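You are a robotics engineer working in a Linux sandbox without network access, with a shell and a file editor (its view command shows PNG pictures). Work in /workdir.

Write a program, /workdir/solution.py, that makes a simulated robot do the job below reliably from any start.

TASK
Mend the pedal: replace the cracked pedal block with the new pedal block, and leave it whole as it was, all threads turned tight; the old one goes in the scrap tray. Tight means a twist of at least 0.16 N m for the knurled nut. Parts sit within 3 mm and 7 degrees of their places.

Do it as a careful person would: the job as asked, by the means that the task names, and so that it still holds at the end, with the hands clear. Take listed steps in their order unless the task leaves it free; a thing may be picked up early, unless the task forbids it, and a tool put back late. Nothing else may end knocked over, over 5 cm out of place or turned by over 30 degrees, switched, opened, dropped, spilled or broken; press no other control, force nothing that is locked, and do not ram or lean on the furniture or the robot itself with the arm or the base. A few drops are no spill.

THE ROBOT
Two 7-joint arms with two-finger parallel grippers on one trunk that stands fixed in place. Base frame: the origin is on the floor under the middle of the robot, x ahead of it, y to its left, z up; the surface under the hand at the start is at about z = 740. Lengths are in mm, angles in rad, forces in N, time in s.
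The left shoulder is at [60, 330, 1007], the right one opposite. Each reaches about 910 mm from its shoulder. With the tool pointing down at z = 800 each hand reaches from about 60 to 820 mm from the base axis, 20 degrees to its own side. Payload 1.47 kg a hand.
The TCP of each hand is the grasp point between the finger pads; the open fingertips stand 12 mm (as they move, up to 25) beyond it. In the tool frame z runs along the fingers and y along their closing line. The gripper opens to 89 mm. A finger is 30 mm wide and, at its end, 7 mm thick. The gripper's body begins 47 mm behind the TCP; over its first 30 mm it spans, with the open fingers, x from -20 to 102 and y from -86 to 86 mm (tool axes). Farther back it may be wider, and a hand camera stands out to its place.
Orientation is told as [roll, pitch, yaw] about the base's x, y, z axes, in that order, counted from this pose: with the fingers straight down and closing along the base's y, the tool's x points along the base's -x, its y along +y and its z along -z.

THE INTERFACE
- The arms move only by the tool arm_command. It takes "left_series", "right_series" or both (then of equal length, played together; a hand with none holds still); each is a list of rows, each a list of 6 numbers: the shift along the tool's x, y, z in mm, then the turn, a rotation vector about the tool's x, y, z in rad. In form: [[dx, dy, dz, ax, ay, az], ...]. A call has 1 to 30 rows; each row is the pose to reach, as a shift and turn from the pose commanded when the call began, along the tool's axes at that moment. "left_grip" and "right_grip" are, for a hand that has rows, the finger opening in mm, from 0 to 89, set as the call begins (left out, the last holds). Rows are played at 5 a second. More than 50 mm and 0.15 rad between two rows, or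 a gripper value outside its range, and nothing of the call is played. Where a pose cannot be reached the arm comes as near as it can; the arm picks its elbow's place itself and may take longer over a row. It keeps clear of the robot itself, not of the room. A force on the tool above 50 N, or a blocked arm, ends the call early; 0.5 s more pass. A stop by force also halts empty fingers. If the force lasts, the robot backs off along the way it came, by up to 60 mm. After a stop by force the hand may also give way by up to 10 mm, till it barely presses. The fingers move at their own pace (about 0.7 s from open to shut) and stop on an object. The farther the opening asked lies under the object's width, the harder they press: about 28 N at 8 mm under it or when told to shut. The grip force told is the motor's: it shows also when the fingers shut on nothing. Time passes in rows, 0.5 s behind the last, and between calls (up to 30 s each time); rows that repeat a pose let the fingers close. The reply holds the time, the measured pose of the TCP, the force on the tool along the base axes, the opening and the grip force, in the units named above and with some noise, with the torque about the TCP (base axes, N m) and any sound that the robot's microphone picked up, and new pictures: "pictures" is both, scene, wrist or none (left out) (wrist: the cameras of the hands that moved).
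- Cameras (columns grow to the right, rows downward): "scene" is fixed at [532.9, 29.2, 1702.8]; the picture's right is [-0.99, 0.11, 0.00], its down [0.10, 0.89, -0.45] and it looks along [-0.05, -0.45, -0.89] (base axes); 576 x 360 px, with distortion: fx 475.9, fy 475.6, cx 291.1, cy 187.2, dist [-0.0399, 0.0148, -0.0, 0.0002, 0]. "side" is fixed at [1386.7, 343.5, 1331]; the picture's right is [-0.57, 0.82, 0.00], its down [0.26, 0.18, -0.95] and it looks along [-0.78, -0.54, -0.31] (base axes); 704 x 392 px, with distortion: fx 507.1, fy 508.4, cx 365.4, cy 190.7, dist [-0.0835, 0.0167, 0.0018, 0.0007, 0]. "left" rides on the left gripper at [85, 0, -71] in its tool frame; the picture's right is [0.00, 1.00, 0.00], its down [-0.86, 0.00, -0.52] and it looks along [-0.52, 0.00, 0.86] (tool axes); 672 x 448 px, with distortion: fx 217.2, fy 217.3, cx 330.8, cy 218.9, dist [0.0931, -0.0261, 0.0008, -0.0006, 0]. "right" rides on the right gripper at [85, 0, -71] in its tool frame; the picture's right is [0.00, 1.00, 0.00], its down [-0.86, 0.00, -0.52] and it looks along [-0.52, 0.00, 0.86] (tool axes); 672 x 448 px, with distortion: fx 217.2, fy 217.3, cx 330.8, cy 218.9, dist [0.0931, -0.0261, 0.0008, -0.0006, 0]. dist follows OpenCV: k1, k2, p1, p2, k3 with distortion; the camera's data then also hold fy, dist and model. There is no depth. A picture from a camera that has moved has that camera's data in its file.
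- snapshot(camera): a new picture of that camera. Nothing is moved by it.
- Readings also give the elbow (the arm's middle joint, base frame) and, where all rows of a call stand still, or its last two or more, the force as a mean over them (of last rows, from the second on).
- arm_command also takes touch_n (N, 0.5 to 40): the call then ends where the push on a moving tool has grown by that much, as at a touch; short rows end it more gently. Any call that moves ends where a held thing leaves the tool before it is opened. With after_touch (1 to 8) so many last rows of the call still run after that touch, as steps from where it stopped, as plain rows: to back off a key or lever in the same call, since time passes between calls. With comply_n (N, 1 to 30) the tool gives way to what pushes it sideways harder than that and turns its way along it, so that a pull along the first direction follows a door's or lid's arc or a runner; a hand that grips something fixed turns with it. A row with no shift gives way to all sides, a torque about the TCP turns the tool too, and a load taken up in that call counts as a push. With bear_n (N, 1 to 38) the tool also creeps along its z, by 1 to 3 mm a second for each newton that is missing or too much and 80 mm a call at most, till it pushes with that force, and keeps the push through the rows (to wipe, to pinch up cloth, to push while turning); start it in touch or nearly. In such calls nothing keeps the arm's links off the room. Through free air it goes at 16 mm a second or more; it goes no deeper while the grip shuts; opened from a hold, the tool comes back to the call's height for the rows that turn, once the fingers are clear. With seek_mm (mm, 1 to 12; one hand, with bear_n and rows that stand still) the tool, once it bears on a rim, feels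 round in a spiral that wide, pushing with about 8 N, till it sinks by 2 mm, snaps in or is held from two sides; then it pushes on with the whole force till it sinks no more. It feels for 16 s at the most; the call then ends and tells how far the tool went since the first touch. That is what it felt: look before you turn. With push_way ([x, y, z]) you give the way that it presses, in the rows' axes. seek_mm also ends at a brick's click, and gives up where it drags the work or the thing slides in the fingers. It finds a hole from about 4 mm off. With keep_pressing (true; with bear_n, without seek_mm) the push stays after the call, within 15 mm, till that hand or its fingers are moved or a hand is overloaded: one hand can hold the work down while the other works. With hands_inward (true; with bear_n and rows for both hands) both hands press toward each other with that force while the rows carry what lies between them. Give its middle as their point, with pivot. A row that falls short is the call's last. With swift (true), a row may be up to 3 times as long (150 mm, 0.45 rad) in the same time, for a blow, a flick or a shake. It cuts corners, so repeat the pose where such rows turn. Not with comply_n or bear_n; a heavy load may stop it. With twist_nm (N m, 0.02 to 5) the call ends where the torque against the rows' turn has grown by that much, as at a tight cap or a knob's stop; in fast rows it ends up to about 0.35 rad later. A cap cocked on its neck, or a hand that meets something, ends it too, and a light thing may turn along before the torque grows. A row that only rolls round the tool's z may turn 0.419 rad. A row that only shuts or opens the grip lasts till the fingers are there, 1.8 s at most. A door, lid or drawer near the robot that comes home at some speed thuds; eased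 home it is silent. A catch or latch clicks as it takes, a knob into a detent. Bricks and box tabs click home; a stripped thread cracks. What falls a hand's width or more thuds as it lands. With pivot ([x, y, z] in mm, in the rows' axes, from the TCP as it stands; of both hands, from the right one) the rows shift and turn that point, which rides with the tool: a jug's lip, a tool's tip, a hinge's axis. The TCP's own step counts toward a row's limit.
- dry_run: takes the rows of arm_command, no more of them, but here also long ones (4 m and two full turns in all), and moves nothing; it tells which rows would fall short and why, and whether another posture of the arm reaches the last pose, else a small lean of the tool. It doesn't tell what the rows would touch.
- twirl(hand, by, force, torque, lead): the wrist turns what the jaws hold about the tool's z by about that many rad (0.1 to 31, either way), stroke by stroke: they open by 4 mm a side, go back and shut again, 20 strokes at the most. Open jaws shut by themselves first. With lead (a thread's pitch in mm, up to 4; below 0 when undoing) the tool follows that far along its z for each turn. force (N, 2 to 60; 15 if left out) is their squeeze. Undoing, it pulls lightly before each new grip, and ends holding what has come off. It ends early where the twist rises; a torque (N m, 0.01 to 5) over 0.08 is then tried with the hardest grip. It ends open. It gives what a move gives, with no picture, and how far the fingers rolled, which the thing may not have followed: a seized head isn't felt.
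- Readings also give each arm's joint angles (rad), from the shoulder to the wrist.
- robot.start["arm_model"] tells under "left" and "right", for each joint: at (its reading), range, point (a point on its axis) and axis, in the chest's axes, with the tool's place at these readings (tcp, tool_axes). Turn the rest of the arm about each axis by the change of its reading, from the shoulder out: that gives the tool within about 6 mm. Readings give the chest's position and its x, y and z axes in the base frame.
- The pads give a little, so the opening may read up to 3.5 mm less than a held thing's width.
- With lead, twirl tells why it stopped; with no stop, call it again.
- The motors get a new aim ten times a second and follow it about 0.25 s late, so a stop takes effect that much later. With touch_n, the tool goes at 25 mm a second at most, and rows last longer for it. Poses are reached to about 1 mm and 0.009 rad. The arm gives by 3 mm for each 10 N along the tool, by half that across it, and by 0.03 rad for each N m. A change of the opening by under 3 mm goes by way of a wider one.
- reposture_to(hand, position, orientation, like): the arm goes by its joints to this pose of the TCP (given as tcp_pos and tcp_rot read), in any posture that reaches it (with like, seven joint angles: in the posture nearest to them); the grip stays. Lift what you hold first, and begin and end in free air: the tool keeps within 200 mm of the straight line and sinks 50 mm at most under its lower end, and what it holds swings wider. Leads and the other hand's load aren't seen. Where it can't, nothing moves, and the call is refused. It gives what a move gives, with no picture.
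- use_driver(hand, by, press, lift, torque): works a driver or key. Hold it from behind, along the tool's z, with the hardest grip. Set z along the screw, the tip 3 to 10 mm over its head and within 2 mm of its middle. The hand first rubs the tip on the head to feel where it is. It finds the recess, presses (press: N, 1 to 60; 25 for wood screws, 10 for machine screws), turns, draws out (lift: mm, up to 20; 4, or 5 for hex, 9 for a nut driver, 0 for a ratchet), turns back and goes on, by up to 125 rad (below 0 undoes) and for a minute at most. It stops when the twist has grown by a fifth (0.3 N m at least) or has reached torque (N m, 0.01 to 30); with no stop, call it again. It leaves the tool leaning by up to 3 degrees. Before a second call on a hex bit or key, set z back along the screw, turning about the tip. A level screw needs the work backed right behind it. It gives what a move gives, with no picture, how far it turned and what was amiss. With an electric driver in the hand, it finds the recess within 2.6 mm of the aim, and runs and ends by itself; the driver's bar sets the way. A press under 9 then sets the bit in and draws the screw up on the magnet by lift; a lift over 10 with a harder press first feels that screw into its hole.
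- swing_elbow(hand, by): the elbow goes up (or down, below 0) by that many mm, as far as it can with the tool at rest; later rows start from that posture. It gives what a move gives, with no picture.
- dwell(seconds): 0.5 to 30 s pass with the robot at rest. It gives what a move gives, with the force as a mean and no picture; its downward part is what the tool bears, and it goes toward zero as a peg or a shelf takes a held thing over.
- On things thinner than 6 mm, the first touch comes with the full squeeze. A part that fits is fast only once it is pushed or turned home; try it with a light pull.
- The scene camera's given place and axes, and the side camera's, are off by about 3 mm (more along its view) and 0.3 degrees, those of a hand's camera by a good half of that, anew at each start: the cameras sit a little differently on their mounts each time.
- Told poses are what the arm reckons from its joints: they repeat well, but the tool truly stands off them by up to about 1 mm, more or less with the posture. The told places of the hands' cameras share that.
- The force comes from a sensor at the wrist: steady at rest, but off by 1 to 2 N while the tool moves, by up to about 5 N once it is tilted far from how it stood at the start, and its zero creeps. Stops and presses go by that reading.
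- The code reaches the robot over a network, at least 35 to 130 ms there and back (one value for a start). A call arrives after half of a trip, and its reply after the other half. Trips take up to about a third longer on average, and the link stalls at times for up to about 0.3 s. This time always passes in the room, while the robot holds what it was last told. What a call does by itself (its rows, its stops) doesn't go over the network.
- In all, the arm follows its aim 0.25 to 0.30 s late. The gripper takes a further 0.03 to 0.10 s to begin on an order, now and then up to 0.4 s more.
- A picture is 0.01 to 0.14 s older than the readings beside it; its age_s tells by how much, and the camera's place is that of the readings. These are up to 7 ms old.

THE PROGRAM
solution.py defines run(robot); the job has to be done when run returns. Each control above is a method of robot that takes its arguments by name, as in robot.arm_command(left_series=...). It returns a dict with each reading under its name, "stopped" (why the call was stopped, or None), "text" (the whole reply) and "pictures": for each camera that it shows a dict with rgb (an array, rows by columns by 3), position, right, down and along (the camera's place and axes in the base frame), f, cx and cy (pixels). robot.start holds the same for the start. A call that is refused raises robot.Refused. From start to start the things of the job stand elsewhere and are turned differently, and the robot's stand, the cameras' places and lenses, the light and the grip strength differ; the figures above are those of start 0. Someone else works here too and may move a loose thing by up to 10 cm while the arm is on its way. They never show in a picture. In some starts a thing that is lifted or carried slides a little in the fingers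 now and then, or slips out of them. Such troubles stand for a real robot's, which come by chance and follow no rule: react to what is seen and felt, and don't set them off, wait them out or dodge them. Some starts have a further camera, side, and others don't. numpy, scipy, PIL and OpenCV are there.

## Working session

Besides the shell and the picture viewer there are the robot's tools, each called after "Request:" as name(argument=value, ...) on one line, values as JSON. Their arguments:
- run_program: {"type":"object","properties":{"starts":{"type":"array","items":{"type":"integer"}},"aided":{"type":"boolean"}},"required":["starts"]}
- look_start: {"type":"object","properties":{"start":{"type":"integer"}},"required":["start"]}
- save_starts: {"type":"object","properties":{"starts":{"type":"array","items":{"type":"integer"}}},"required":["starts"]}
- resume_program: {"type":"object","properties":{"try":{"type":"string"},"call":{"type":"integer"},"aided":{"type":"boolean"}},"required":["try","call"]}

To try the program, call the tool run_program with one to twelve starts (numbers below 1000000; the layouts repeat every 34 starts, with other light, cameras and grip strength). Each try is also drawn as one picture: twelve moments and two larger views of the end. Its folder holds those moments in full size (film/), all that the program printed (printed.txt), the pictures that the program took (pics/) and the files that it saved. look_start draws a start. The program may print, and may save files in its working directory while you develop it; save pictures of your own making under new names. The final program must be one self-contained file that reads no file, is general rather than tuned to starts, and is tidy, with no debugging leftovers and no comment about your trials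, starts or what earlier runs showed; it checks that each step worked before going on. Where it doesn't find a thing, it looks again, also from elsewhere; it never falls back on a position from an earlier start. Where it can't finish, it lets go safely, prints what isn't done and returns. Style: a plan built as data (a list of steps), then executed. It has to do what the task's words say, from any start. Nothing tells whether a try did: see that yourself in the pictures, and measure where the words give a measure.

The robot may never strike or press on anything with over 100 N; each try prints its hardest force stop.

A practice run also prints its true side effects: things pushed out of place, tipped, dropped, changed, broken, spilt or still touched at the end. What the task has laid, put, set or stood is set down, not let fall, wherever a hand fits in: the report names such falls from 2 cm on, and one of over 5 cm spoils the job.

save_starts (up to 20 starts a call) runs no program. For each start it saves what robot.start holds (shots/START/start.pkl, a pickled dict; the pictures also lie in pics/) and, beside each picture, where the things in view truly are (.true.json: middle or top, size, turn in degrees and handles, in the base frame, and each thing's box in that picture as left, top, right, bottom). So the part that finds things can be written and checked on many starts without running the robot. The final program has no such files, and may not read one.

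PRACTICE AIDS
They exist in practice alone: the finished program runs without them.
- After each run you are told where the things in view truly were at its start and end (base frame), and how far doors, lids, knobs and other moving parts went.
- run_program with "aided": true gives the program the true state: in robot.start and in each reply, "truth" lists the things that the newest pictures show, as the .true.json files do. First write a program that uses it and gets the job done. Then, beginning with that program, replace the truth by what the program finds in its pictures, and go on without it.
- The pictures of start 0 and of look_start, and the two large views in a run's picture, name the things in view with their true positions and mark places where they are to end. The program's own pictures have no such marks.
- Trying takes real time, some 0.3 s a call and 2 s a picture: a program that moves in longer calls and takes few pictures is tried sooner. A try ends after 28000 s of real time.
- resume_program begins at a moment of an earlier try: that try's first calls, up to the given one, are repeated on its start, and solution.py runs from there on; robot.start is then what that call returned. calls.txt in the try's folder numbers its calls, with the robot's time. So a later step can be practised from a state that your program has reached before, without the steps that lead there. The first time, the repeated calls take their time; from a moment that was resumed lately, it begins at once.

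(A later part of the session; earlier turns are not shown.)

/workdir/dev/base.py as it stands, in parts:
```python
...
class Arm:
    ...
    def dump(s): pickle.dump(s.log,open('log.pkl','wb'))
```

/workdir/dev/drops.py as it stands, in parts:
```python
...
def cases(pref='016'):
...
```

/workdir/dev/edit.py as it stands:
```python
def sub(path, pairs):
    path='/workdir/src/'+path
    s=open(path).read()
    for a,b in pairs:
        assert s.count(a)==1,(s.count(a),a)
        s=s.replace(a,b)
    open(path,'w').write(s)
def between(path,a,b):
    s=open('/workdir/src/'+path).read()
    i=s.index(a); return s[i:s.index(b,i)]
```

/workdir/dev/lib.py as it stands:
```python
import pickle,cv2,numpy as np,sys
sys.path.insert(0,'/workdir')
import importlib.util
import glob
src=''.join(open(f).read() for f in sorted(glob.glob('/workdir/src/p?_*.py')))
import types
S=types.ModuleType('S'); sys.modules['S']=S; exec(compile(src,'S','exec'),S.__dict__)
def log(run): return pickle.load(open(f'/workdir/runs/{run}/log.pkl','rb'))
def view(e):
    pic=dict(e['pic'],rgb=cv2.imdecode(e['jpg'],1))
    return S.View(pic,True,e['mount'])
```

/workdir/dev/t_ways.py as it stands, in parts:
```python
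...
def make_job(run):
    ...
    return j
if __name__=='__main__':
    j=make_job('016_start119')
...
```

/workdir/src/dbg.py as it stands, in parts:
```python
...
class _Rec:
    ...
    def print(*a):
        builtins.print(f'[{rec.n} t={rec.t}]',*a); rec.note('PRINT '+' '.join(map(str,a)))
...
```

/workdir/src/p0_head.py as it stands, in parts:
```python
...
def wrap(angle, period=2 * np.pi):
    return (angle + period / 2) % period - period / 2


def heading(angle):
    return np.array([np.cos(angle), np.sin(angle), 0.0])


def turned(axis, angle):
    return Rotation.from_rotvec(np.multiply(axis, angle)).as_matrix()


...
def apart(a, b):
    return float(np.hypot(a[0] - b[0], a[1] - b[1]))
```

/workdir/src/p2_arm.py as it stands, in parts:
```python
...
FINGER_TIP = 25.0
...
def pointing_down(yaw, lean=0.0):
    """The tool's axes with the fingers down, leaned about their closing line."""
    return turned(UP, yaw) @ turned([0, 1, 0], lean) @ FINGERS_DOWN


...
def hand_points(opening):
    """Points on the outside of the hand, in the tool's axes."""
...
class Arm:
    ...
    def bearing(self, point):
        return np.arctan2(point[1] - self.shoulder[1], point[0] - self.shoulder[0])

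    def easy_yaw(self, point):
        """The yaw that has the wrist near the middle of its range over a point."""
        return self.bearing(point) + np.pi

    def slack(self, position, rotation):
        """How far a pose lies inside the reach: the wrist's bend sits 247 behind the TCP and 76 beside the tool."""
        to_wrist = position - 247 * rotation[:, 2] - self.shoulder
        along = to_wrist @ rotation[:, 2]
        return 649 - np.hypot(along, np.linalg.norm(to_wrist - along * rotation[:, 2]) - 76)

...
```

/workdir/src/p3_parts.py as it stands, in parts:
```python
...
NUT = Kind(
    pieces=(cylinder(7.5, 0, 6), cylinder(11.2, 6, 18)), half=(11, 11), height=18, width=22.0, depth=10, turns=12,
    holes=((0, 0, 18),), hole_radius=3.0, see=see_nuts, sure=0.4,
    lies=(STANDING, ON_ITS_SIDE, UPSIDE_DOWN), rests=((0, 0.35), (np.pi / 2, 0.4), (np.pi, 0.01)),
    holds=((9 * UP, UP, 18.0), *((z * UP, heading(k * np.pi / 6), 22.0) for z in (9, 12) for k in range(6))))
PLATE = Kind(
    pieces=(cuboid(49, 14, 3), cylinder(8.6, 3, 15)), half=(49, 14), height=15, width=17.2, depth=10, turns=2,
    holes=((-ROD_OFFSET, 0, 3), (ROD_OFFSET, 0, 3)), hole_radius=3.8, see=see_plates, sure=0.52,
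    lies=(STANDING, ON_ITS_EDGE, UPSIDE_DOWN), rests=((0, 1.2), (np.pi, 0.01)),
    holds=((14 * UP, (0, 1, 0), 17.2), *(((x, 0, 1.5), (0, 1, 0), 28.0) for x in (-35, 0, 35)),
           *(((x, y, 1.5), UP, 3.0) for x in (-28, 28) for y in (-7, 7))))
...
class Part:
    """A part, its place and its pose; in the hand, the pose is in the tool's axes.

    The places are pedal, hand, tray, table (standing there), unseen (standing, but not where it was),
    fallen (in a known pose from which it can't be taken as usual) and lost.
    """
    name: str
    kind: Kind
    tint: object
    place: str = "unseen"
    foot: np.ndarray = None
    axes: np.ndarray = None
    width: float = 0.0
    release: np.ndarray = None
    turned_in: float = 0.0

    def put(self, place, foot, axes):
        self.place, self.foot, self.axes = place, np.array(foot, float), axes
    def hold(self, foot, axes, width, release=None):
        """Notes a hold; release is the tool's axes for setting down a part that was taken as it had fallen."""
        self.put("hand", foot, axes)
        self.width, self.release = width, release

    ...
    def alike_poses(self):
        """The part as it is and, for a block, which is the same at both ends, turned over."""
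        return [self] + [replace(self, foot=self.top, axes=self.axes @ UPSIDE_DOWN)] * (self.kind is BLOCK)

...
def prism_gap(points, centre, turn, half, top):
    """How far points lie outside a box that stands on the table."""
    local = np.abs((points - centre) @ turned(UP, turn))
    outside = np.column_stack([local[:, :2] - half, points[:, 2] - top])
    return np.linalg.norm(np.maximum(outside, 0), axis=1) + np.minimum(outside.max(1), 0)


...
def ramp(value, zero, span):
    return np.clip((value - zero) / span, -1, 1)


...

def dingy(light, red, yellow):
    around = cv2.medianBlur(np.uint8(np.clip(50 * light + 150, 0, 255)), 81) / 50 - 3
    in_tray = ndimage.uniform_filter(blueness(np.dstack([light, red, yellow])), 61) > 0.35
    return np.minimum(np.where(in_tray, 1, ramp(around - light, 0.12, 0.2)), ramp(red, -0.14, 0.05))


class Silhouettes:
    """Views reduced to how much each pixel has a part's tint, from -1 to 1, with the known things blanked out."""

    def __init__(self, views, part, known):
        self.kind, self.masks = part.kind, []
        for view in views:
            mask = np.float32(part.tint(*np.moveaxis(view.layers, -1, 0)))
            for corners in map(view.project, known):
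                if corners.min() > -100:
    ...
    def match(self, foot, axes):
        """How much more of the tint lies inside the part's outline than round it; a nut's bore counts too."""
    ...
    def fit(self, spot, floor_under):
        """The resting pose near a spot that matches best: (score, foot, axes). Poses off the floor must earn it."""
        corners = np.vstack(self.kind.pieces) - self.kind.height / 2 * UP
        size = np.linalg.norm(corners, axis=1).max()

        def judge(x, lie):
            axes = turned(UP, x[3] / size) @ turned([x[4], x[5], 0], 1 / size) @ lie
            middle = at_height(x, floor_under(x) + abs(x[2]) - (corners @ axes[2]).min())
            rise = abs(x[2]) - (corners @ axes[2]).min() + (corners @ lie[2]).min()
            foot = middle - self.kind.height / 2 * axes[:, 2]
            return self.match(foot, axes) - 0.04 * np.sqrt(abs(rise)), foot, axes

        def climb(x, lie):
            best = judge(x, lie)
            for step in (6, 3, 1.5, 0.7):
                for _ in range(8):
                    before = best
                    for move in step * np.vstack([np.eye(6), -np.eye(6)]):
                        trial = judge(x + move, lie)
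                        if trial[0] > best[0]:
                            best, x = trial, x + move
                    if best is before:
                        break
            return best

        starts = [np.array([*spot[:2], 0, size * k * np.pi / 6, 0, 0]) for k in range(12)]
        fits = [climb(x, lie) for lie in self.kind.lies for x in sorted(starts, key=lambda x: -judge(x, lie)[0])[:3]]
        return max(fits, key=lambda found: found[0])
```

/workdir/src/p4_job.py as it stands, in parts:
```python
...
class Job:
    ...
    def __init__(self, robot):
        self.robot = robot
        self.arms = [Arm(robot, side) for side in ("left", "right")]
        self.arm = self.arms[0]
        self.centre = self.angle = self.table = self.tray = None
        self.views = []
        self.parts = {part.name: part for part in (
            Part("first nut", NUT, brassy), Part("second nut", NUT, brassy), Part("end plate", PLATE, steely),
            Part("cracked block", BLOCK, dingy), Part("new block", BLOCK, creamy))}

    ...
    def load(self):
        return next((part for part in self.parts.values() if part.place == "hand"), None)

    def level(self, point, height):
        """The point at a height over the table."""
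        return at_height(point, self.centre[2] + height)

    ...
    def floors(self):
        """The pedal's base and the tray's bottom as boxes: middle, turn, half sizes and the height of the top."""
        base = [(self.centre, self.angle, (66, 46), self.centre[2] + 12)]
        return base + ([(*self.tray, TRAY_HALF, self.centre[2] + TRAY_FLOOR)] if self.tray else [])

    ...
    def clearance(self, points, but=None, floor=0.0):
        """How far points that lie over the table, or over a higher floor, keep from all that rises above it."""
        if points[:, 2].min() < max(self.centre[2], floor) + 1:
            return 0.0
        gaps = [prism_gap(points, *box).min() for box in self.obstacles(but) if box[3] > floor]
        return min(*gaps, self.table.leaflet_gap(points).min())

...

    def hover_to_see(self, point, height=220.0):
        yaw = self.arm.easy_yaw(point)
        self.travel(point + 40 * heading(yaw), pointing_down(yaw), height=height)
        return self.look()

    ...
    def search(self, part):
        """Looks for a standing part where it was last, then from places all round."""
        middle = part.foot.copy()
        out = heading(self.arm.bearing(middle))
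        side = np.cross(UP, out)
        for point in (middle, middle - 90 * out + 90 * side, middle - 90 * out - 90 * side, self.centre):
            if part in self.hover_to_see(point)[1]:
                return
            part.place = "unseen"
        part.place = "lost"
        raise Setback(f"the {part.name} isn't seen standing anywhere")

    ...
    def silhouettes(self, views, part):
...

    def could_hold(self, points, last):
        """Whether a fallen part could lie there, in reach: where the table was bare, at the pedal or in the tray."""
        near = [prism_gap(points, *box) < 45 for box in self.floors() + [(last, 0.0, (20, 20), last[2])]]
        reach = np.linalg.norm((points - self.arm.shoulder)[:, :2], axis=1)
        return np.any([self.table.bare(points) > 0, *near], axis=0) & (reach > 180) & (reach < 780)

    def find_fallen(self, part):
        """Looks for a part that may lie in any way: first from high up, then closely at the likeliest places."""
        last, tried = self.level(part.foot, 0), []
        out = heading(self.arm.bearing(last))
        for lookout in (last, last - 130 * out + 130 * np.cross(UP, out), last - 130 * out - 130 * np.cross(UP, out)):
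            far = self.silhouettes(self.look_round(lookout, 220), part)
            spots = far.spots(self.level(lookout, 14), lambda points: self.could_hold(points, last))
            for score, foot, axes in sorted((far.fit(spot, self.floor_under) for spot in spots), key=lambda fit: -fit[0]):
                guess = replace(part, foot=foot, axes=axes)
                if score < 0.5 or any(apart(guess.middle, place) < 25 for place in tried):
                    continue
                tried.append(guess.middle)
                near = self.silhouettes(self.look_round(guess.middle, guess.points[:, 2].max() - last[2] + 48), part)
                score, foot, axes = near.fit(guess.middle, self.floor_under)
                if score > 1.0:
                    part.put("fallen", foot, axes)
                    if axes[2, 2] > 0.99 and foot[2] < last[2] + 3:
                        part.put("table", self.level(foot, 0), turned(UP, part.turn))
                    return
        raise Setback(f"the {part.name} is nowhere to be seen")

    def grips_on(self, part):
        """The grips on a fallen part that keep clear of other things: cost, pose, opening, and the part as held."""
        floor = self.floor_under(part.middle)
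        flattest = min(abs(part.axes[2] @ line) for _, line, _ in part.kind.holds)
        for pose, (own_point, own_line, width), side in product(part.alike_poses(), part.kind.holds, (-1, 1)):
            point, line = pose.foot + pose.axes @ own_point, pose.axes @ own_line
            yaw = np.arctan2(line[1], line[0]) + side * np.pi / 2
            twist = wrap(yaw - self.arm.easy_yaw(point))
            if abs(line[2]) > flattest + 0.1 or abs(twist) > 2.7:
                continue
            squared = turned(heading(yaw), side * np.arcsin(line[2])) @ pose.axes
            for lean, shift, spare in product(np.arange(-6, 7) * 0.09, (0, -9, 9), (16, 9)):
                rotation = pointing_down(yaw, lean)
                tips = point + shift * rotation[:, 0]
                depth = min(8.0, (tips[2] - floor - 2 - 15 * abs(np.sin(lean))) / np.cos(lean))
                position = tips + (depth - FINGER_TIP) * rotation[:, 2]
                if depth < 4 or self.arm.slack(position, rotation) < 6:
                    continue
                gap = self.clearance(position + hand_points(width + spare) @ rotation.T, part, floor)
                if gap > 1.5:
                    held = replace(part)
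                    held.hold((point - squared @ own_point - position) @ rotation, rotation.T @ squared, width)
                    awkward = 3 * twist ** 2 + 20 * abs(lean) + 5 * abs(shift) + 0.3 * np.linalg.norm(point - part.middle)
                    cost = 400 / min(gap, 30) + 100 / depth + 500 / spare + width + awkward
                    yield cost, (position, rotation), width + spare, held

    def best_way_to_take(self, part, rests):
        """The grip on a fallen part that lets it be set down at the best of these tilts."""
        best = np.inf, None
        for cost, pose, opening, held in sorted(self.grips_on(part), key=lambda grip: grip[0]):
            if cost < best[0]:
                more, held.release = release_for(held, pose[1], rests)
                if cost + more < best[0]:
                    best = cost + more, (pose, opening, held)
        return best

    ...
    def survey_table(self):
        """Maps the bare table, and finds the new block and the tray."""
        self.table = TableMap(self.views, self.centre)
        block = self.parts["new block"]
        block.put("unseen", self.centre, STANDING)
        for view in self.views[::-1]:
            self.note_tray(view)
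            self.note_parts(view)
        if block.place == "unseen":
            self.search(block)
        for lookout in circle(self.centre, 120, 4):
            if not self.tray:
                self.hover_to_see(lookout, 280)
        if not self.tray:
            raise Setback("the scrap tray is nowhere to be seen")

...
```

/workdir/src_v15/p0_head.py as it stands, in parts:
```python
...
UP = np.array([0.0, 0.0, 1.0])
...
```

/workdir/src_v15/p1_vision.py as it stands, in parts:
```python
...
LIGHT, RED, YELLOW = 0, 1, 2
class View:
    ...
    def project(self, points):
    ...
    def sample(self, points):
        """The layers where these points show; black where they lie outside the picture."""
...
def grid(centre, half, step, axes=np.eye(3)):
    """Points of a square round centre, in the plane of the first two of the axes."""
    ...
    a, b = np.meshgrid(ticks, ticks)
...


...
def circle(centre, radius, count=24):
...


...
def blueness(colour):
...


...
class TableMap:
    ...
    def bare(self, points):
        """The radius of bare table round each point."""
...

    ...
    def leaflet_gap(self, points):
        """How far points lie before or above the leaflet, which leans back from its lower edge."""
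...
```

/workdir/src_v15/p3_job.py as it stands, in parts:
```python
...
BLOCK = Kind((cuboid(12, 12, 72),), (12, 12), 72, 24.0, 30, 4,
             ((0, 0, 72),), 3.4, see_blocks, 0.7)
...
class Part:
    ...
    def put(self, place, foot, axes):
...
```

View /tmp/v.png

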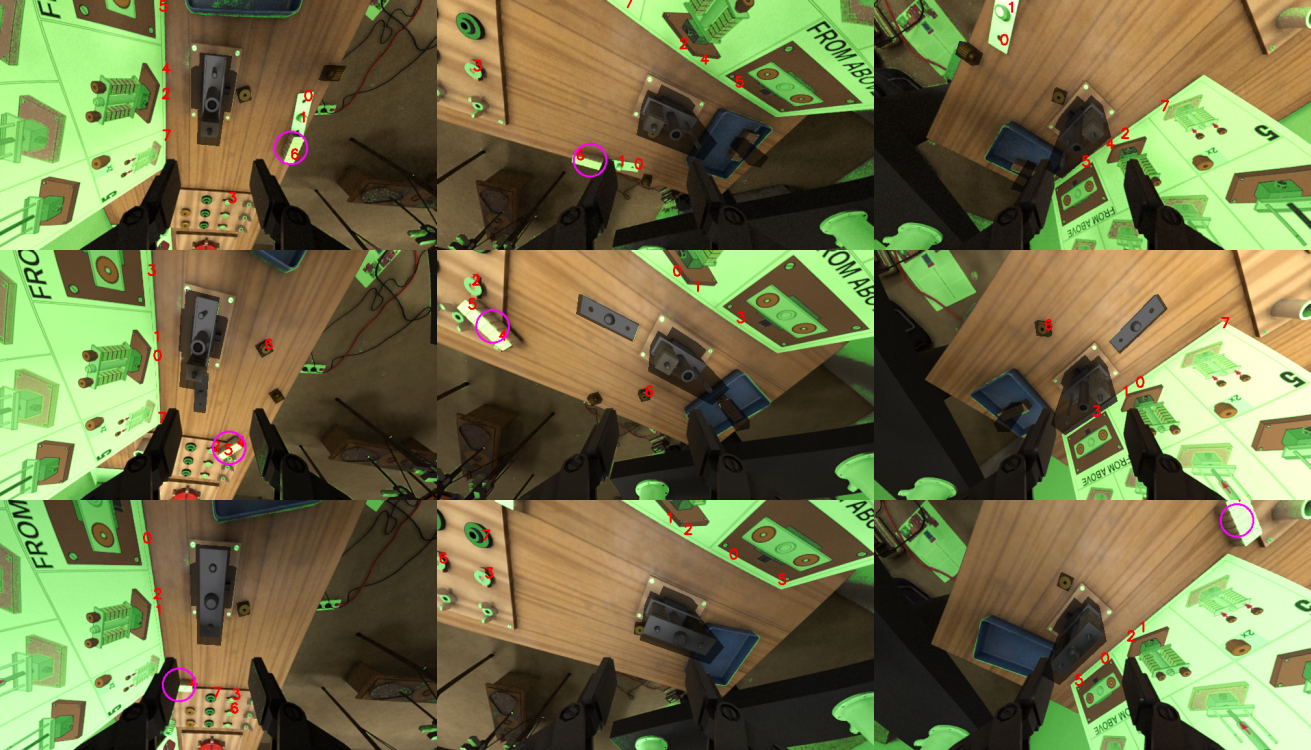

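```bash
cd /workdir && python - <<'E'
import sys; sys.path.insert(0,'dev')
from edit import *
sub('p3_parts.py',[("for z in (9, 12) for k in range(6))","for z in (9, 12, 17.5) for k in range(6))")])
sub('p4_job.py',[
(between('p4_job.py',"        for pose, (own_point, own_line, width), side in","    def best_way_to_take"),
'''        openings = ((16, 0.0), (9, 0.0), (16, -0.22), (16, 0.22))
        for pose, (own_point, own_line, width), side, (spare, skew) in product(
                part.alike_poses(), part.kind.holds, (-1, 1), openings):
            point, line = pose.foot + pose.axes @ own_point, pose.axes @ own_line
            yaw = np.arctan2(line[1], line[0]) + side * np.pi / 2 + skew
            twist = wrap(yaw - self.arm.easy_yaw(point))
            if abs(line[2]) > flattest + 0.1 or abs(twist) > 2.85:
                continue
            squared = turned(heading(yaw), side * np.arcsin(line[2])) @ turned(UP, skew) @ pose.axes
            for lean, shift in product(np.arange(-6, 7) * 0.09, (0, -9, 9)):
                rotation = pointing_down(yaw, lean)
                tips = point + shift * rotation[:, 0]
                depth = min(8.0, (tips[2] - floor - 2 - 15 * abs(np.sin(lean))) / np.cos(lean))
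                depth = min(depth, 4.0) if own_point[2] > 0.95 * part.kind.height else depth
                position = tips + (depth - FINGER_TIP) * rotation[:, 2]
                if depth < 4 or self.arm.slack(position, rotation) < 6:
                    continue
                gap = self.clearance(position + hand_points(width + spare) @ rotation.T, part, floor)
                if gap > 1.2:
                    held = replace(part)
                    held.hold((point - squared @ own_point - position) @ rotation, rotation.T @ squared, width)
                    awkward = 3 * twist ** 2 + 20 * abs(lean) + 5 * abs(shift) + 150 * abs(skew) + 500 / spare
                    insecure = 100 / depth + width + 0.3 * np.linalg.norm(point - part.middle)
                    yield 400 / min(gap, 30) + awkward + insecure, (position, rotation), width + spare, held

'''),
('''        near = [prism_gap(points, *box) < 45 for box in self.floors() + [(last, 0.0, (20, 20), last[2])]]
        reach = np.linalg.norm((points - self.arm.shoulder)[:, :2], axis=1)
        return np.any([self.table.bare(points) > 0, *near], axis=0) & (reach > 180) & (reach < 780)
''','''        near = [prism_gap(points, *box) < 45 for box in self.floors() + [(last, 0.0, (20, 20), last[2])]]
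        reach = np.linalg.norm((points - self.arm.shoulder)[:, :2], axis=1)
        open_to_hand = (reach > 180) & (reach < 780) & (self.table.leaflet_gap(points) > 22)
        return np.any([self.table.bare(points) > 0, *near], axis=0) & open_to_hand
'''),
('''        out = heading(self.arm.bearing(last))
        for lookout in (last, last - 130 * out + 130 * np.cross(UP, out), last - 130 * out - 130 * np.cross(UP, out)):
''','''        for lookout in self.lookouts(last, 180):
'''),
('''        middle = part.foot.copy()
        out = heading(self.arm.bearing(middle))
        side = np.cross(UP, out)
        for point in (middle, middle - 90 * out + 90 * side, middle - 90 * out - 90 * side, self.centre):
''','''        for point in self.lookouts(part.foot, 110):
'''),
('''        for lookout in circle(self.centre, 120, 4):
''','''        for lookout in self.lookouts(self.centre, 140)[1:]:
'''),
('''    def hover_to_see(''','''    def lookouts(self, middle, spread):
        """A place and three more round it to look from, all in reach and before the leaflet."""
        shoulder, places = self.arm.shoulder, []
        for point in (middle, *(middle + spread * heading(self.arm.bearing(middle) + turn) for turn in (1.7, -1.7, np.pi))):
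            point = self.level(shoulder + np.clip(apart(point, shoulder), 280, 660) * heading(self.arm.bearing(point)), 0)
            places.append(point - max(30 - self.table.leaflet_gap(point[None])[0], 0) * self.table.to_leaflet)
        return places

    def hover_to_see('''),
])
E
python dev/t_noway.py | grep -v " ok" 
cat > dev/t_diff.py <<'E'
import sys,time; sys.path.insert(0,'/workdir/dev')
from t_ways import *
C=pickle.load(open('/tmp/cases.pkl','rb')); rows=[]
for c in [c for c in C if 'cracked' in c['name'] and c['centre'][2]<754]:
    j=make_job(c['run']); ims=[]
    pts=grid(j.level(c['centre'],0),90,1.0)
    R=np.array([v.sample(pts) for v in j.views]); R[R[...,0]<-1.5]=np.nan
    ref=np.nan_to_num(np.nanmedian(R,0))
    show=lambda a:np.uint8(np.clip(128+a,0,255))
    rgb=lambda l:show(np.dstack([l[...,0]-l[...,2]*1.5,l[...,0],l[...,0]+l[...,1]*3])*150)
    ims=[rgb(ref)]
    for e in (c['far'][0],c['far'][1],c['near'][1]):
        s=view(e).sample(pts); d=cv2.GaussianBlur(s-ref,(0,0),1.2)
        ims+=[rgb(s),rgb(d)]
    rows.append(np.hstack(ims))
cv2.imwrite('/tmp/v.png',np.vstack(rows))
E
python dev/t_diff.py 2>/dev/null
```

```text
0 117 second nut 90 z 751.0 reach 423 rel [-24.  55.  11.] leaf 139 tray [176. -46.  11.] slack 302
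1 120 end plate 0 z 748.0 reach 478 rel [-24.  96.   7.] leaf 167 tray [164.  58.   7.] slack 247
2 124 new block 89 z 757.0 reach 565 rel [ 89. -43.  12.] leaf 19 tray [ 224. -205.   12.] slack 159
3 126 first nut 180 z 761.0 reach 580 rel [24. 36. 21.] leaf 116 tray [177.  -3.  21.] slack 145
4 130 new block 90 z 752.0 reach 755 rel [271. -80.  13.] leaf 31 tray [ 387. -220.   13.] slack -30
```

View /tmp/v.png

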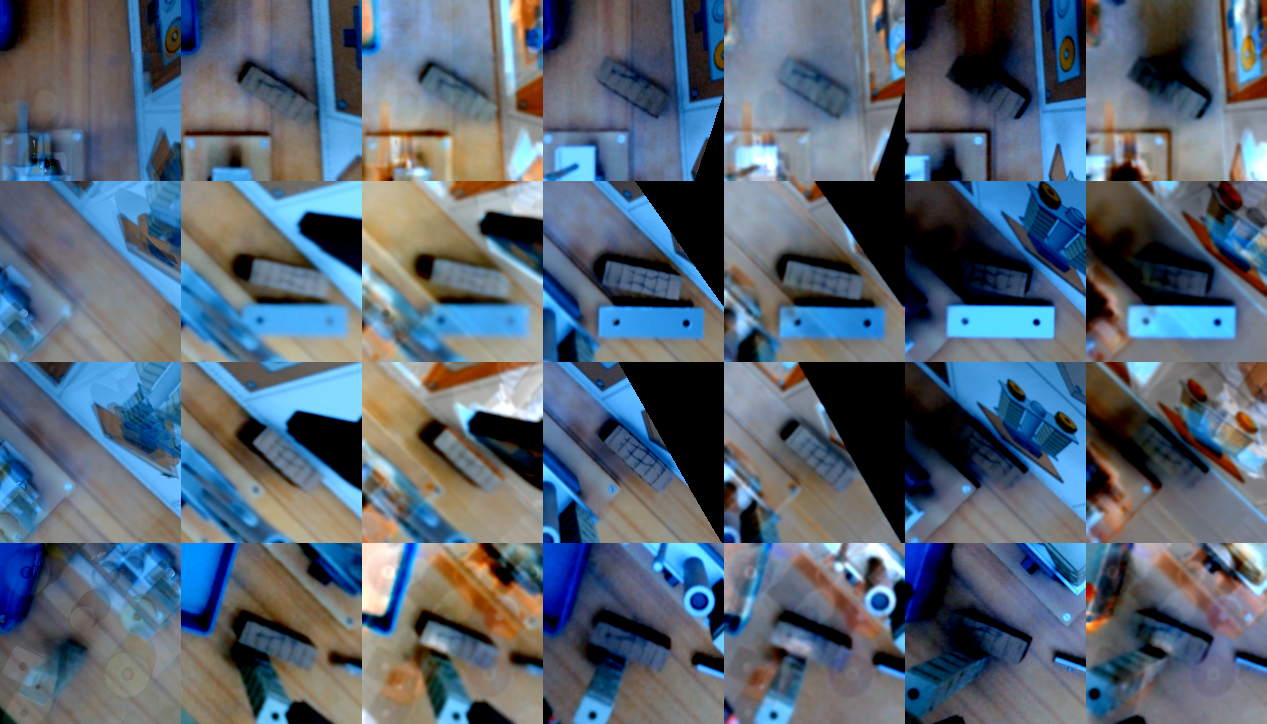

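```bash
cd /workdir && cat > dev/t_dingy.py <<'E'
import sys,time; sys.path.insert(0,'/workdir/dev')
from t_ways import *
from scipy.optimize import minimize
C=[c for c in pickle.load(open('/tmp/cases.pkl','rb')) if 'cracked' in c['name']]
def local(layer,scale,size=81): return cv2.medianBlur(np.uint8(np.clip(scale*layer+150,0,255)),size)/scale-150/scale
def feats(light,red,yellow):
    light=np.float32(light); g=lambda a,s=1.5:cv2.GaussianBlur(np.float32(a),(0,0),s)
    dark=np.clip(local(light,50)-light,-0.3,0.5)
    grey=np.clip(g(red),-0.15,0.05)
    grey2=np.clip(g(red)-local(red,300),-0.1,0.05)
    yel=np.clip(g(yellow)-local(yellow,200),-0.2,0.2)
    corner=np.log(np.sqrt(np.maximum(cv2.cornerMinEigenVal(light,5,3),0))+0.002); corner=np.clip(corner-np.median(corner),0,1.5)
    hat=g(np.minimum(cv2.morphologyEx(light,cv2.MORPH_BLACKHAT,np.ones((5,5))),0.3),2)
    return np.dstack([dark,grey,grey2,yel,corner,hat,np.ones_like(dark)])
if __name__=='__main__':
  Xs,Ys,Ws=[],[],[]; TRUE={}
  for c in C:
    j=make_job(c['run']); p=j.parts[c['name']]
    for k,(place,foot,axes) in c['far'][0]['parts'].items():
        if foot is not None: j.parts[k].put(place,foot,axes)
    V=[view(e) for e in c['far']+c['near']]; s=j.silhouettes(V,p)
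    opts=[turned(UP,a)@turned([0,1,0],np.radians(c['tilt'])) for a in np.arange(72)*np.pi/36]
    ax=max(opts,key=lambda a:s.match(c['centre']-36*a[:,2],a)); foot=c['centre']-36*ax[:,2]; TRUE[c['run']]=foot,ax
    print(c['run'],c['yaw'],np.degrees(np.arctan2(ax[1,2],ax[0,2])).round())
    for v,m in s.masks:
        px=v.project(foot+BLOCK.pieces[0]@ax.T)
        if px.min()<0: continue
        ins=np.zeros(m.shape,np.uint8); cv2.fillConvexPoly(ins,cv2.convexHull(np.int32(px)),1)
        out=cv2.dilate(ins,np.ones((61,61)))-cv2.dilate(ins,np.ones((3,3)))
        F=feats(*np.moveaxis(v.layers,-1,0)); ok=(m!=0)&(v.layers[...,RED]>-0.14)&(v.layers[...,0]>-1.8)
        if c['centre'][2]>754: continue
        for mask,y in ((ins,1),(out,0)):
            x=F[(mask>0)&ok]
            if len(x)>50: Xs.append(x); Ys.append(np.full(len(x),y)); Ws.append(np.full(len(x),1/len(x)))
  pickle.dump(TRUE,open('/tmp/true_cracked.pkl','wb'))
  X,Y,W=np.vstack(Xs),np.concatenate(Ys),np.concatenate(Ws); W/=W.sum()
  np.set_printoptions(precision=3)
  for cols in ([0,6],[1,6],[2,6],[3,6],[4,6],[5,6],[0,1,6],[0,1,4,6],[0,1,5,6],[1,4,6],[0,1,2,3,4,5,6]):
    x=np.float64(X[::3,cols]); y=2*Y[::3]-1; w=W[::3]*3
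    r=minimize(lambda b:(w*np.logaddexp(0,-y*(x@b))).sum(),np.zeros(len(cols)))
    print(cols,'loss %.3f err %.3f'%(r.fun,(w*((x@r.x)*y<0)).sum()),r.x)
E
python dev/t_dingy.py
```

```text
016_start117 -57.0 170.0
016_start118 -124.0 145.0
016_start119 102.0 125.0
016_start120 -48.0 45.0
016_start122 -68.0 25.0
016_start124 -123.0 -45.0
016_start127 94.0 30.0
016_start128 -166.0 100.0
016_start131 -163.0 -140.0
[0, 6] loss 0.675 err 0.418 [ 1.914 -0.213]
[1, 6] loss 0.661 err 0.330 [-13.892  -0.259]
[2, 6] loss 0.650 err 0.352 [-20.78    0.187]
[3, 6] loss 0.667 err 0.387 [-6.125  0.176]
[4, 6] loss 0.610 err 0.324 [ 1.605 -0.887]
[5, 6] loss 0.640 err 0.355 [17.18  -0.641]
[0, 1, 6] loss 0.633 err 0.298 [  2.475 -16.572  -0.578]
[0, 1, 4, 6] loss 0.587 err 0.300 [  0.598 -13.041   1.425  -1.095]
[0, 1, 5, 6] loss 0.605 err 0.288 [  0.564 -15.826  15.448  -0.943]
[1, 4, 6] loss 0.588 err 0.303 [-12.346   1.541  -1.076]
[0, 1, 2, 3, 4, 5, 6] loss 0.548 err 0.255 [  0.895   0.235 -25.824  -1.182   1.288   7.851  -0.829]
```

```bash
cd /workdir && sed -i "s/for a in np.arange(72)\*np.pi\/36\]/for a in np.radians([c['yaw']+90,c['yaw']-90])]/; /print(c\['run'\],c\['yaw'\]/d" dev/t_dingy.py && python dev/t_dingy.py
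```

```text
[0, 6] loss 0.665 err 0.412 [ 2.38  -0.261]
[1, 6] loss 0.648 err 0.299 [-16.68   -0.312]
[2, 6] loss 0.632 err 0.318 [-25.369   0.202]
[3, 6] loss 0.663 err 0.370 [-6.875  0.183]
[4, 6] loss 0.549 err 0.270 [ 2.21  -1.257]
[5, 6] loss 0.608 err 0.317 [23.541 -0.877]
[0, 1, 6] loss 0.602 err 0.263 [  3.385 -21.796  -0.773]
[0, 1, 4, 6] loss 0.511 err 0.239 [  0.529 -18.433   2.142  -1.622]
[0, 1, 5, 6] loss 0.553 err 0.245 [  0.53  -21.567  22.733  -1.336]
[1, 4, 6] loss 0.512 err 0.240 [-17.778   2.247  -1.604]
[0, 1, 2, 3, 4, 5, 6] loss 0.445 err 0.177 [  0.55   -0.903 -44.716   1.592   2.037  12.803  -1.417]
```

```bash
cd /workdir && python - <<'E'
import sys; sys.path.insert(0,'dev')
from edit import *
sub('p3_parts.py',[(between('p3_parts.py',"def dingy(","class Silhouettes"),
'''def dingy(light, red, yellow):
    """The cracked block is as brown as wood, but greyer than the wood round it, and lined both ways."""
    red_around = (cv2.medianBlur(np.uint8(np.clip(300 * red + 150, 0, 255)), 81) - 150.0) / 300
    greyer = np.clip(red_around - cv2.GaussianBlur(red, (0, 0), 1.5), -0.05, 0.1)
    crossed = np.log(np.sqrt(np.abs(cv2.cornerMinEigenVal(light, 5))) + 0.002)
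    grooved = cv2.GaussianBlur(np.minimum(cv2.morphologyEx(light, cv2.MORPH_BLACKHAT, np.ones((5, 5))), 0.3), (0, 0), 2)
    on_wood = ramp(42 * greyer + 2 * np.clip(crossed - np.median(crossed), 0, 1.5) + 13 * grooved, 1.4, 1.5)
    in_tray = ndimage.uniform_filter(blueness(np.dstack([light, red, yellow])), 61) > 0.35
    return np.minimum.reduce([np.where(in_tray, 1, on_wood), ramp(red, -0.14, 0.05), ramp(yellow, -0.3, 0.1),
                              ramp(-yellow, -0.2, 0.1)])


''')])
E
python dev/t_fallen.py cracked; python dev/t_masks.py cracked 117,119,124
```

```text
117 t90 z752 ok=1 far 0.63 0.39 0.36 0.32 2s | near 0.90 [ 0. -1.  0.] t90 way 189
118 t90 z756 ok=1 far 0.38 0.34 0.32 0.29 3s | near 0.34 [-5. -4.  1.] t90 way 810
119 t90 z752 ok=1 far 0.62* 0.62* 0.37 0.36 3s | near 0.60 [-0. -0. -0.] t90 way inf
120 t90 z752 ok=0 far 0.94* 0.41 0.37 0.34 3s | near 1.07 [-0.  2.  0.] t90 way inf
122 t90 z752 ok=1 far 0.80* 0.80* 0.56* 0.31 2s | near 0.84 [ 4. -1.  0.] t90 way 300
124 t60 z775 ok=1 far 0.65 0.41 0.39 0.39 3s | near 0.79 [1. 0. 1.] t119 way 156
127 t90 z756 ok=1 far 0.80* 0.69* 0.46 0.46 3s | near 0.96 [2. 1. 1.] t90 way 188
128 t65 z770 ok=1 far 0.39 0.34 0.33 0.29 3s | near 0.69 [ 2. -1. -2.] t74 way 283
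131 t64 z771 ok=1 far 0.43 0.39* 0.38 0.32 3s | near 0.47 [  2.   4. -15.] t90 way 166
```

View /tmp/v.png

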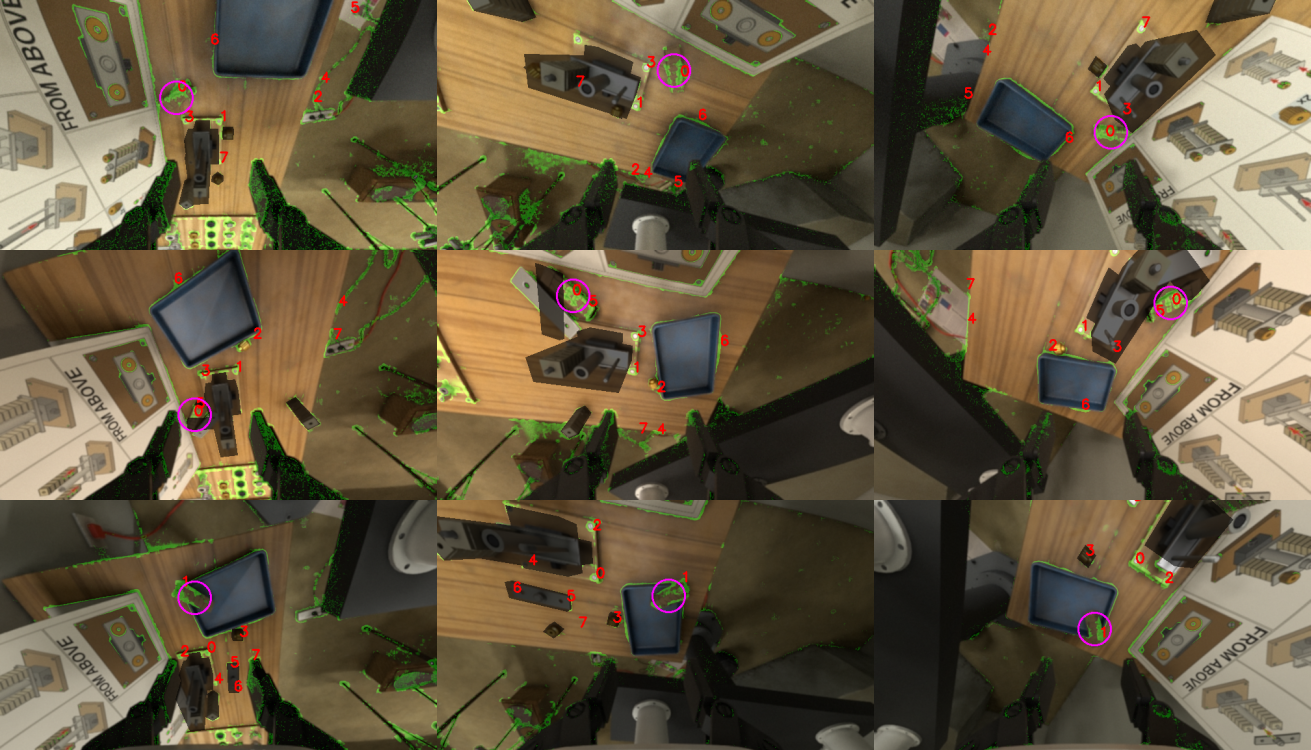

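```bash
cd /workdir && python - <<'E'
import sys; sys.path.insert(0,'dev')
from edit import *
sub('p3_parts.py',[
('''    return np.minimum.reduce([np.where(in_tray, 1, on_wood), ramp(red, -0.14, 0.05), ramp(yellow, -0.3, 0.1),
                              ramp(-yellow, -0.2, 0.1)])
''','''    brown = ramp(0.28 - np.abs(yellow + 0.05), 0, 0.1)
    return np.minimum(np.where(in_tray, 1, np.minimum(on_wood, brown)), ramp(red, -0.14, 0.05))
'''),
('''        starts = [np.array([*spot[:2], 0, size * k * np.pi / 6, 0, 0]) for k in range(12)]
''','''        starts = [np.array([*(spot + along * size * heading(turn))[:2], 0, size * turn, 0, 0])
                  for turn in np.arange(12) * np.pi / 6 for along in (-0.55, 0, 0.55)]
'''),
("    tint: object\n","    tint: object        # tells the pixels that may show it\n    sure: float         # the match from which its outline counts as found\n"),
])
sub('p4_job.py',[
('''            Part("first nut", NUT, brassy), Part("second nut", NUT, brassy), Part("end plate", PLATE, steely),
            Part("cracked block", BLOCK, dingy), Part("new block", BLOCK, creamy))}''',
'''            Part("first nut", NUT, brassy, 0.85), Part("second nut", NUT, brassy, 0.85),
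            Part("end plate", PLATE, steely, 0.95), Part("cracked block", BLOCK, dingy, 0.55),
            Part("new block", BLOCK, creamy, 0.85))}'''),
("if score < 0.5 or any(","if score < 0.75 * part.sure or any("),
("if score > 1.0:","if score > part.sure:"),
])
E
sed -i 's/out+=f" way {W\[0\]\[0\]:.0f}" if W else .*/pass/; s/p.put(.fallen.,f\[1\],f\[2\]); W=.*/pass/' dev/t_fallen.py
(python dev/t_fallen.py nut > /tmp/f_nut.txt 2>&1 &) ; python dev/t_fallen.py cracked; python dev/t_fallen.py new; python dev/t_fallen.py plate; sleep 100; cut -c1-100 /tmp/f_nut.txt | grep -v " t0 z"
```

```text
117 t90 z752 ok=1 far 0.67* 0.42 0.34 0.34 2s | near 0.90 [-0. -1.  0.] t90
118 t90 z756 ok=1 far 0.39 0.39 0.33 0.29 2s | near 0.49 [-15.  11.   1.] t90
119 t90 z752 ok=1 far 0.64* 0.64* 0.40 0.40 2s | near 0.60 [-0. -1. -0.] t90
120 t90 z752 ok=0 far 0.86* 0.47 0.44 0.41 2s | near 1.07 [0. 3. 0.] t90
122 t90 z752 ok=1 far 0.81* 0.81* 0.81* 0.39 3s | near 0.84 [ 3. -1.  0.] t90
124 t60 z775 ok=1 far 0.65 0.50 0.39 0.39 2s | near 0.78 [1. 1. 1.] t117
127 t90 z756 ok=1 far 0.80* 0.80* 0.46 0.45 2s | near 0.97 [2. 1. 1.] t90
128 t65 z770 ok=1 far 0.42 0.41 0.35 0.35 2s | near 0.58 [  6.  -1. -11.] t92
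131 t64 z771 ok=1 far 0.44 0.41* 0.39 0.32 3s | near 0.54 [  1.  -1. -12.] t90
117 t117 z766 ok=1 far 0.79 0.41 0.38 0.38 2s | near 0.99 [0. 1. 1.] t115
118 t87 z754 ok=1 far 1.18 1.18 0.69* 0.68* 2s | near 1.29 [ 1.  1. -1.] t90
119 t90 z752 ok=1 far 1.61* 1.60* 0.45 0.43 2s | near 1.59 [-0.  1. -0.] t90
124 t89 z757 ok=0 far 0.91* 0.86* 0.43 0.41 2s | near 1.11 [-1.  1. -2.] t90
126 t90 z752 ok=1 far 1.46* 1.46* 0.32 0.32 2s | near 1.60 [ 0. -0.  0.] t90
127 t90 z761 ok=1 far 0.76* 0.69 0.64 0.55 2s | near 1.31 [ 1.  1. -1.] t90
129 t91 z762 ok=1 far 1.14 1.10 1.01* 1.01* 2s | near 0.93 [ -3. -13.  -9.] t90
130 t90 z752 ok=1 far 0.59 0.33 0.33 0.27 2s | near 1.46 [-1.  0.  3.] t90
131 t61 z767 ok=1 far 0.94* 0.94* 0.41 0.37 2s | near 1.30 [-0.  1.  1.] t63
118 t0 z748 ok=1 far 1.51* 1.49* 1.49* 0.98 6s | near 1.82 [0. 1. 0.] t0
119 t180 z748 ok=1 far 1.26* 1.26* 0.48 0.47 5s | near 1.63 [-1.  0. -0.] t174
120 t0 z748 ok=1 far 1.44* 1.32* 0.49 0.46 5s | near 1.43 [-0.  0. -0.] t0
122 t0 z748 ok=1 far 1.60* 1.60* 0.55 0.41 6s | near 1.69 [ 0.  0. -0.] t0
122 t121 z749 ok=1 far 1.21* 1.20* 0.83* 0.42 5s | near 1.37 [ 0. -1.  2.] t120
124 t0 z748 ok=1 far 1.66* 1.33* 0.58 0.36 5s | near 1.79 [-0.  1.  0.] t0
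124 t0 z748 ok=1 far 1.72* 1.72* 0.39 0.32 5s | near 1.83 [-1.  0.  0.] t0
124 t0 z748 ok=1 far 1.66* 1.66* 0.47 0.34 5s | near 1.79 [-1.  1.  1.] t2
127 t0 z748 ok=1 far 1.82* 1.44* 0.58 0.51 5s | near 1.82 [0. 1. 0.] t0
128 t121 z749 ok=1 far 1.13 0.97* 0.97* 0.95* 5s | near 1.20 [-0.  1.  2.] t120
131 t0 z748 ok=1 far 1.80* 1.77* 0.51 0.51 5s | near 1.83 [-0.  2. -1.] t0
117 t90 z751 ok=1 far 1.35* 0.41 0.41 0.41 6s | near 1.62 [ 1. -1.  1.] t90
117 t90 z751 ok=1 far 1.17* 0.57 0.57 0.41 6s | near 1.25 [-1. -2.  1.] t90
118 t90 z751 ok=1 far 1.65* 0.82 0.52 0.44 6s | near 1.59 [ 0. -1.  1.] t90
122 t180 z749 ok=1 far 1.58* 0.52 0.50 0.45 6s | near 1.73 [-1. -0.  2.] t180
124 t90 z751 ok=1 far 1.65* 0.55 0.54 0.47 6s | near 1.65 [-2.  2.  1.] t75
124 t180 z749 ok=1 far 1.75* 0.63 0.62 0.43 6s | near 1.99 [-0.  0.  1.] t176
126 t180 z761 ok=1 far 1.13* 0.66 0.60 0.48 6s | near 0.87 [-0.  1.  0.] t180
126 t90 z751 ok=1 far 1.70* 0.56 0.48 0.47 6s | near 1.67 [-1. -0.  1.] t84
127 t180 z749 ok=1 far 1.96* 0.54 0.46 0.38 6s | near 2.06 [0. 0. 1.] t180
127 t180 z749 ok=1 far 1.92* 0.52 0.41 0.36 6s | near 2.00 [0. 0. 2.] t177
127 t90 z751 ok=1 far 1.27* 0.92 0.55 0.54 7s | near 1.81 [1. 0. 1.] t90
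128 t90 z751 ok=1 far 1.55* 0.47 0.45 0.43 6s | near 1.82 [-1. -1.  0.] t93
128 t180 z749 ok=1 far 1.96* 0.59 0.45 0.43 6s | near 1.75 [-0.  0.  1.] t174
129 t180 z749 ok=1 far 1.81* 0.51 0.48 0.40 7s | near 1.97 [-0. -0.  2.] t177
129 t180 z749 ok=1 far 2.01* 1.04 0.53 0.48 7s | near 2.02 [1. 1. 2.] t180
129 t180 z749 ok=1 far 1.69* 0.91 0.50 0.48 7s | near 2.03 [0. 0. 2.] t173
```

```bash
cd /workdir && cat > dev/t_masks2.py <<'E'
import sys,time; sys.path.insert(0,'/workdir/dev')
from t_ways import *
C=pickle.load(open('/tmp/cases.pkl','rb')); rows=[]
for c in C:
    if sys.argv[1] not in c['name'] or c['run'][-3:] not in sys.argv[2]: continue
    j=make_job(c['run'])
    for k,(place,foot,axes) in c['far'][0]['parts'].items():
        if foot is not None: j.parts[k].put(place,foot,axes)
    p=j.parts[c['name']]; ims=[]
    for v,m in j.silhouettes([view(e) for e in c['far'][::2]+c['near']],p).masks:
        q=v.project(c['centre']); hs=75*v.picture['f']/((c['centre']-v.origin)@v.axes[2]); k=65/hs
        M=np.float32([[k,0,65-q[0]*k],[0,k,65-q[1]*k]])
        ims+=[cv2.warpAffine(np.uint8((v.picture['rgb'][...,::-1]*1.6).clip(0,255)),M,(130,130)),cv2.cvtColor(cv2.warpAffine(np.uint8(m*127+127),M,(130,130)),8)]
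        print(np.round(np.median(v.sample(circle(c['centre']+8*UP,5)),0),2),end=' ')
    print()
    rows.append(np.hstack(ims))
cv2.imwrite('/tmp/v.png',np.vstack(rows))
E
python dev/t_masks2.py cracked 118,124,127,128,131
```

```text
[-0.11 -0.02 -0.04] [-0.42 -0.04 -0.04] [-0.3  -0.04 -0.08] [-0.92 -0.02 -0.05] [-0.33 -0.04 -0.07] 
[-0.38 -0.01 -0.02] [-0.4  -0.04 -0.01] [-0.93 -0.02  0.05] [-0.83 -0.02  0.01] [-0.28 -0.05 -0.05] 
[-0.53 -0.05 -0.05] [-0.7  -0.05 -0.04] [-0.44 -0.05 -0.08] [-0.65 -0.06 -0.12] [-0.4  -0.06 -0.11] 
[-0.19 -0.03 -0.08] [-0.36 -0.06 -0.07] [-0.92 -0.03  0.  ] [-0.63 -0.07 -0.11] [-0.5  -0.06 -0.06] 
[-0.38 -0.03 -0.06] [-0.52 -0.04 -0.05] [-1.02 -0.02  0.05] [-0.76 -0.05 -0.08] [-0.41 -0.06 -0.09] 
```

View /tmp/v.png

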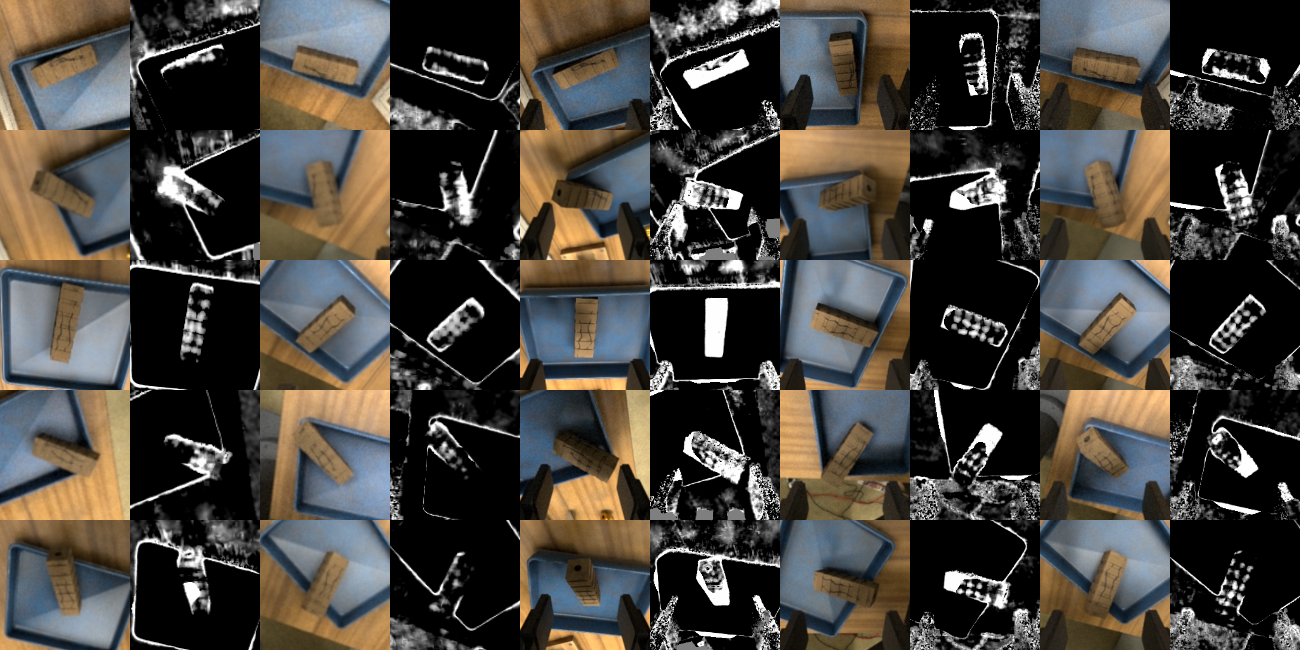

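```bash
cd /workdir && python - <<'E'
import sys; sys.path.insert(0,'dev')
from edit import *
sub('p3_parts.py',[(between('p3_parts.py',"def dingy(","class Silhouettes"),
'''def tray_region(red, yellow):
    """The pixels within the outline of the largest blue patch."""
    blue = cv2.morphologyEx(np.uint8(red + yellow < -0.8), cv2.MORPH_OPEN, np.ones((3, 3)))
    patches, _ = cv2.findContours(blue, cv2.RETR_EXTERNAL, cv2.CHAIN_APPROX_SIMPLE)
    region = np.zeros_like(blue)
    if patches:
        cv2.fillConvexPoly(region, cv2.convexHull(max(patches, key=cv2.contourArea)), 1)
    return region > 0


def dingy(light, red, yellow):
    """The cracked block is as brown as wood, but greyer than the wood round it, and lined both ways."""
    brown = np.minimum(ramp(red, -0.14, 0.05), ramp(0.28 - np.abs(yellow + 0.05), 0, 0.1))
    red_around = (cv2.medianBlur(np.uint8(np.clip(300 * red * (brown > 0) + 150, 0, 255)), 81) - 150.0) / 300
    greyer = np.clip(red_around - cv2.GaussianBlur(red, (0, 0), 1.5), -0.05, 0.1)
    crossed = np.log(np.sqrt(np.abs(cv2.cornerMinEigenVal(light, 5))) + 0.002)
    grooved = cv2.GaussianBlur(np.minimum(cv2.morphologyEx(light, cv2.MORPH_BLACKHAT, np.ones((5, 5))), 0.3), (0, 0), 2)
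    on_wood = ramp(42 * greyer + 2 * np.clip(crossed - np.median(crossed), 0, 1.5) + 13 * grooved, 1.4, 1.5)
    return np.minimum(np.where(tray_region(red, yellow), 1, on_wood), brown)


''')])
E
python dev/t_fallen.py cracked
```

```text
117 t90 z752 ok=1 far 0.55* 0.48 0.41 0.41 2s | near 0.88 [ 0. -1.  0.] t90
118 t90 z756 ok=1 far 1.60* 1.60* 0.41 0.38 2s | near 1.48 [-0.  0.  1.] t90
119 t90 z752 ok=1 far 0.62* 0.57 0.47 0.46* 2s | near 0.55 [-3.  1. -0.] t90
120 t90 z752 ok=0 far 1.13* 1.12* 0.73 0.47 2s | near 1.10 [0. 2. 0.] t90
122 t90 z752 ok=1 far 0.78* 0.78* 0.70* 0.37 2s | near 0.84 [5. 0. 0.] t90
124 t60 z775 ok=1 far 1.32* 1.22* 0.52 0.49 2s | near 1.23 [1. 0. 1.] t119
127 t90 z756 ok=1 far 1.55* 1.54* 0.49 0.46 2s | near 1.56 [2. 1. 1.] t90
128 t65 z770 ok=1 far 1.25* 0.63 0.37 0.36 2s | near 1.30 [-0. -1.  1.] t112
131 t64 z771 ok=1 far 1.43* 0.56 0.45 0.38 2s | near 1.14 [-2. -1. -5.] t96
```

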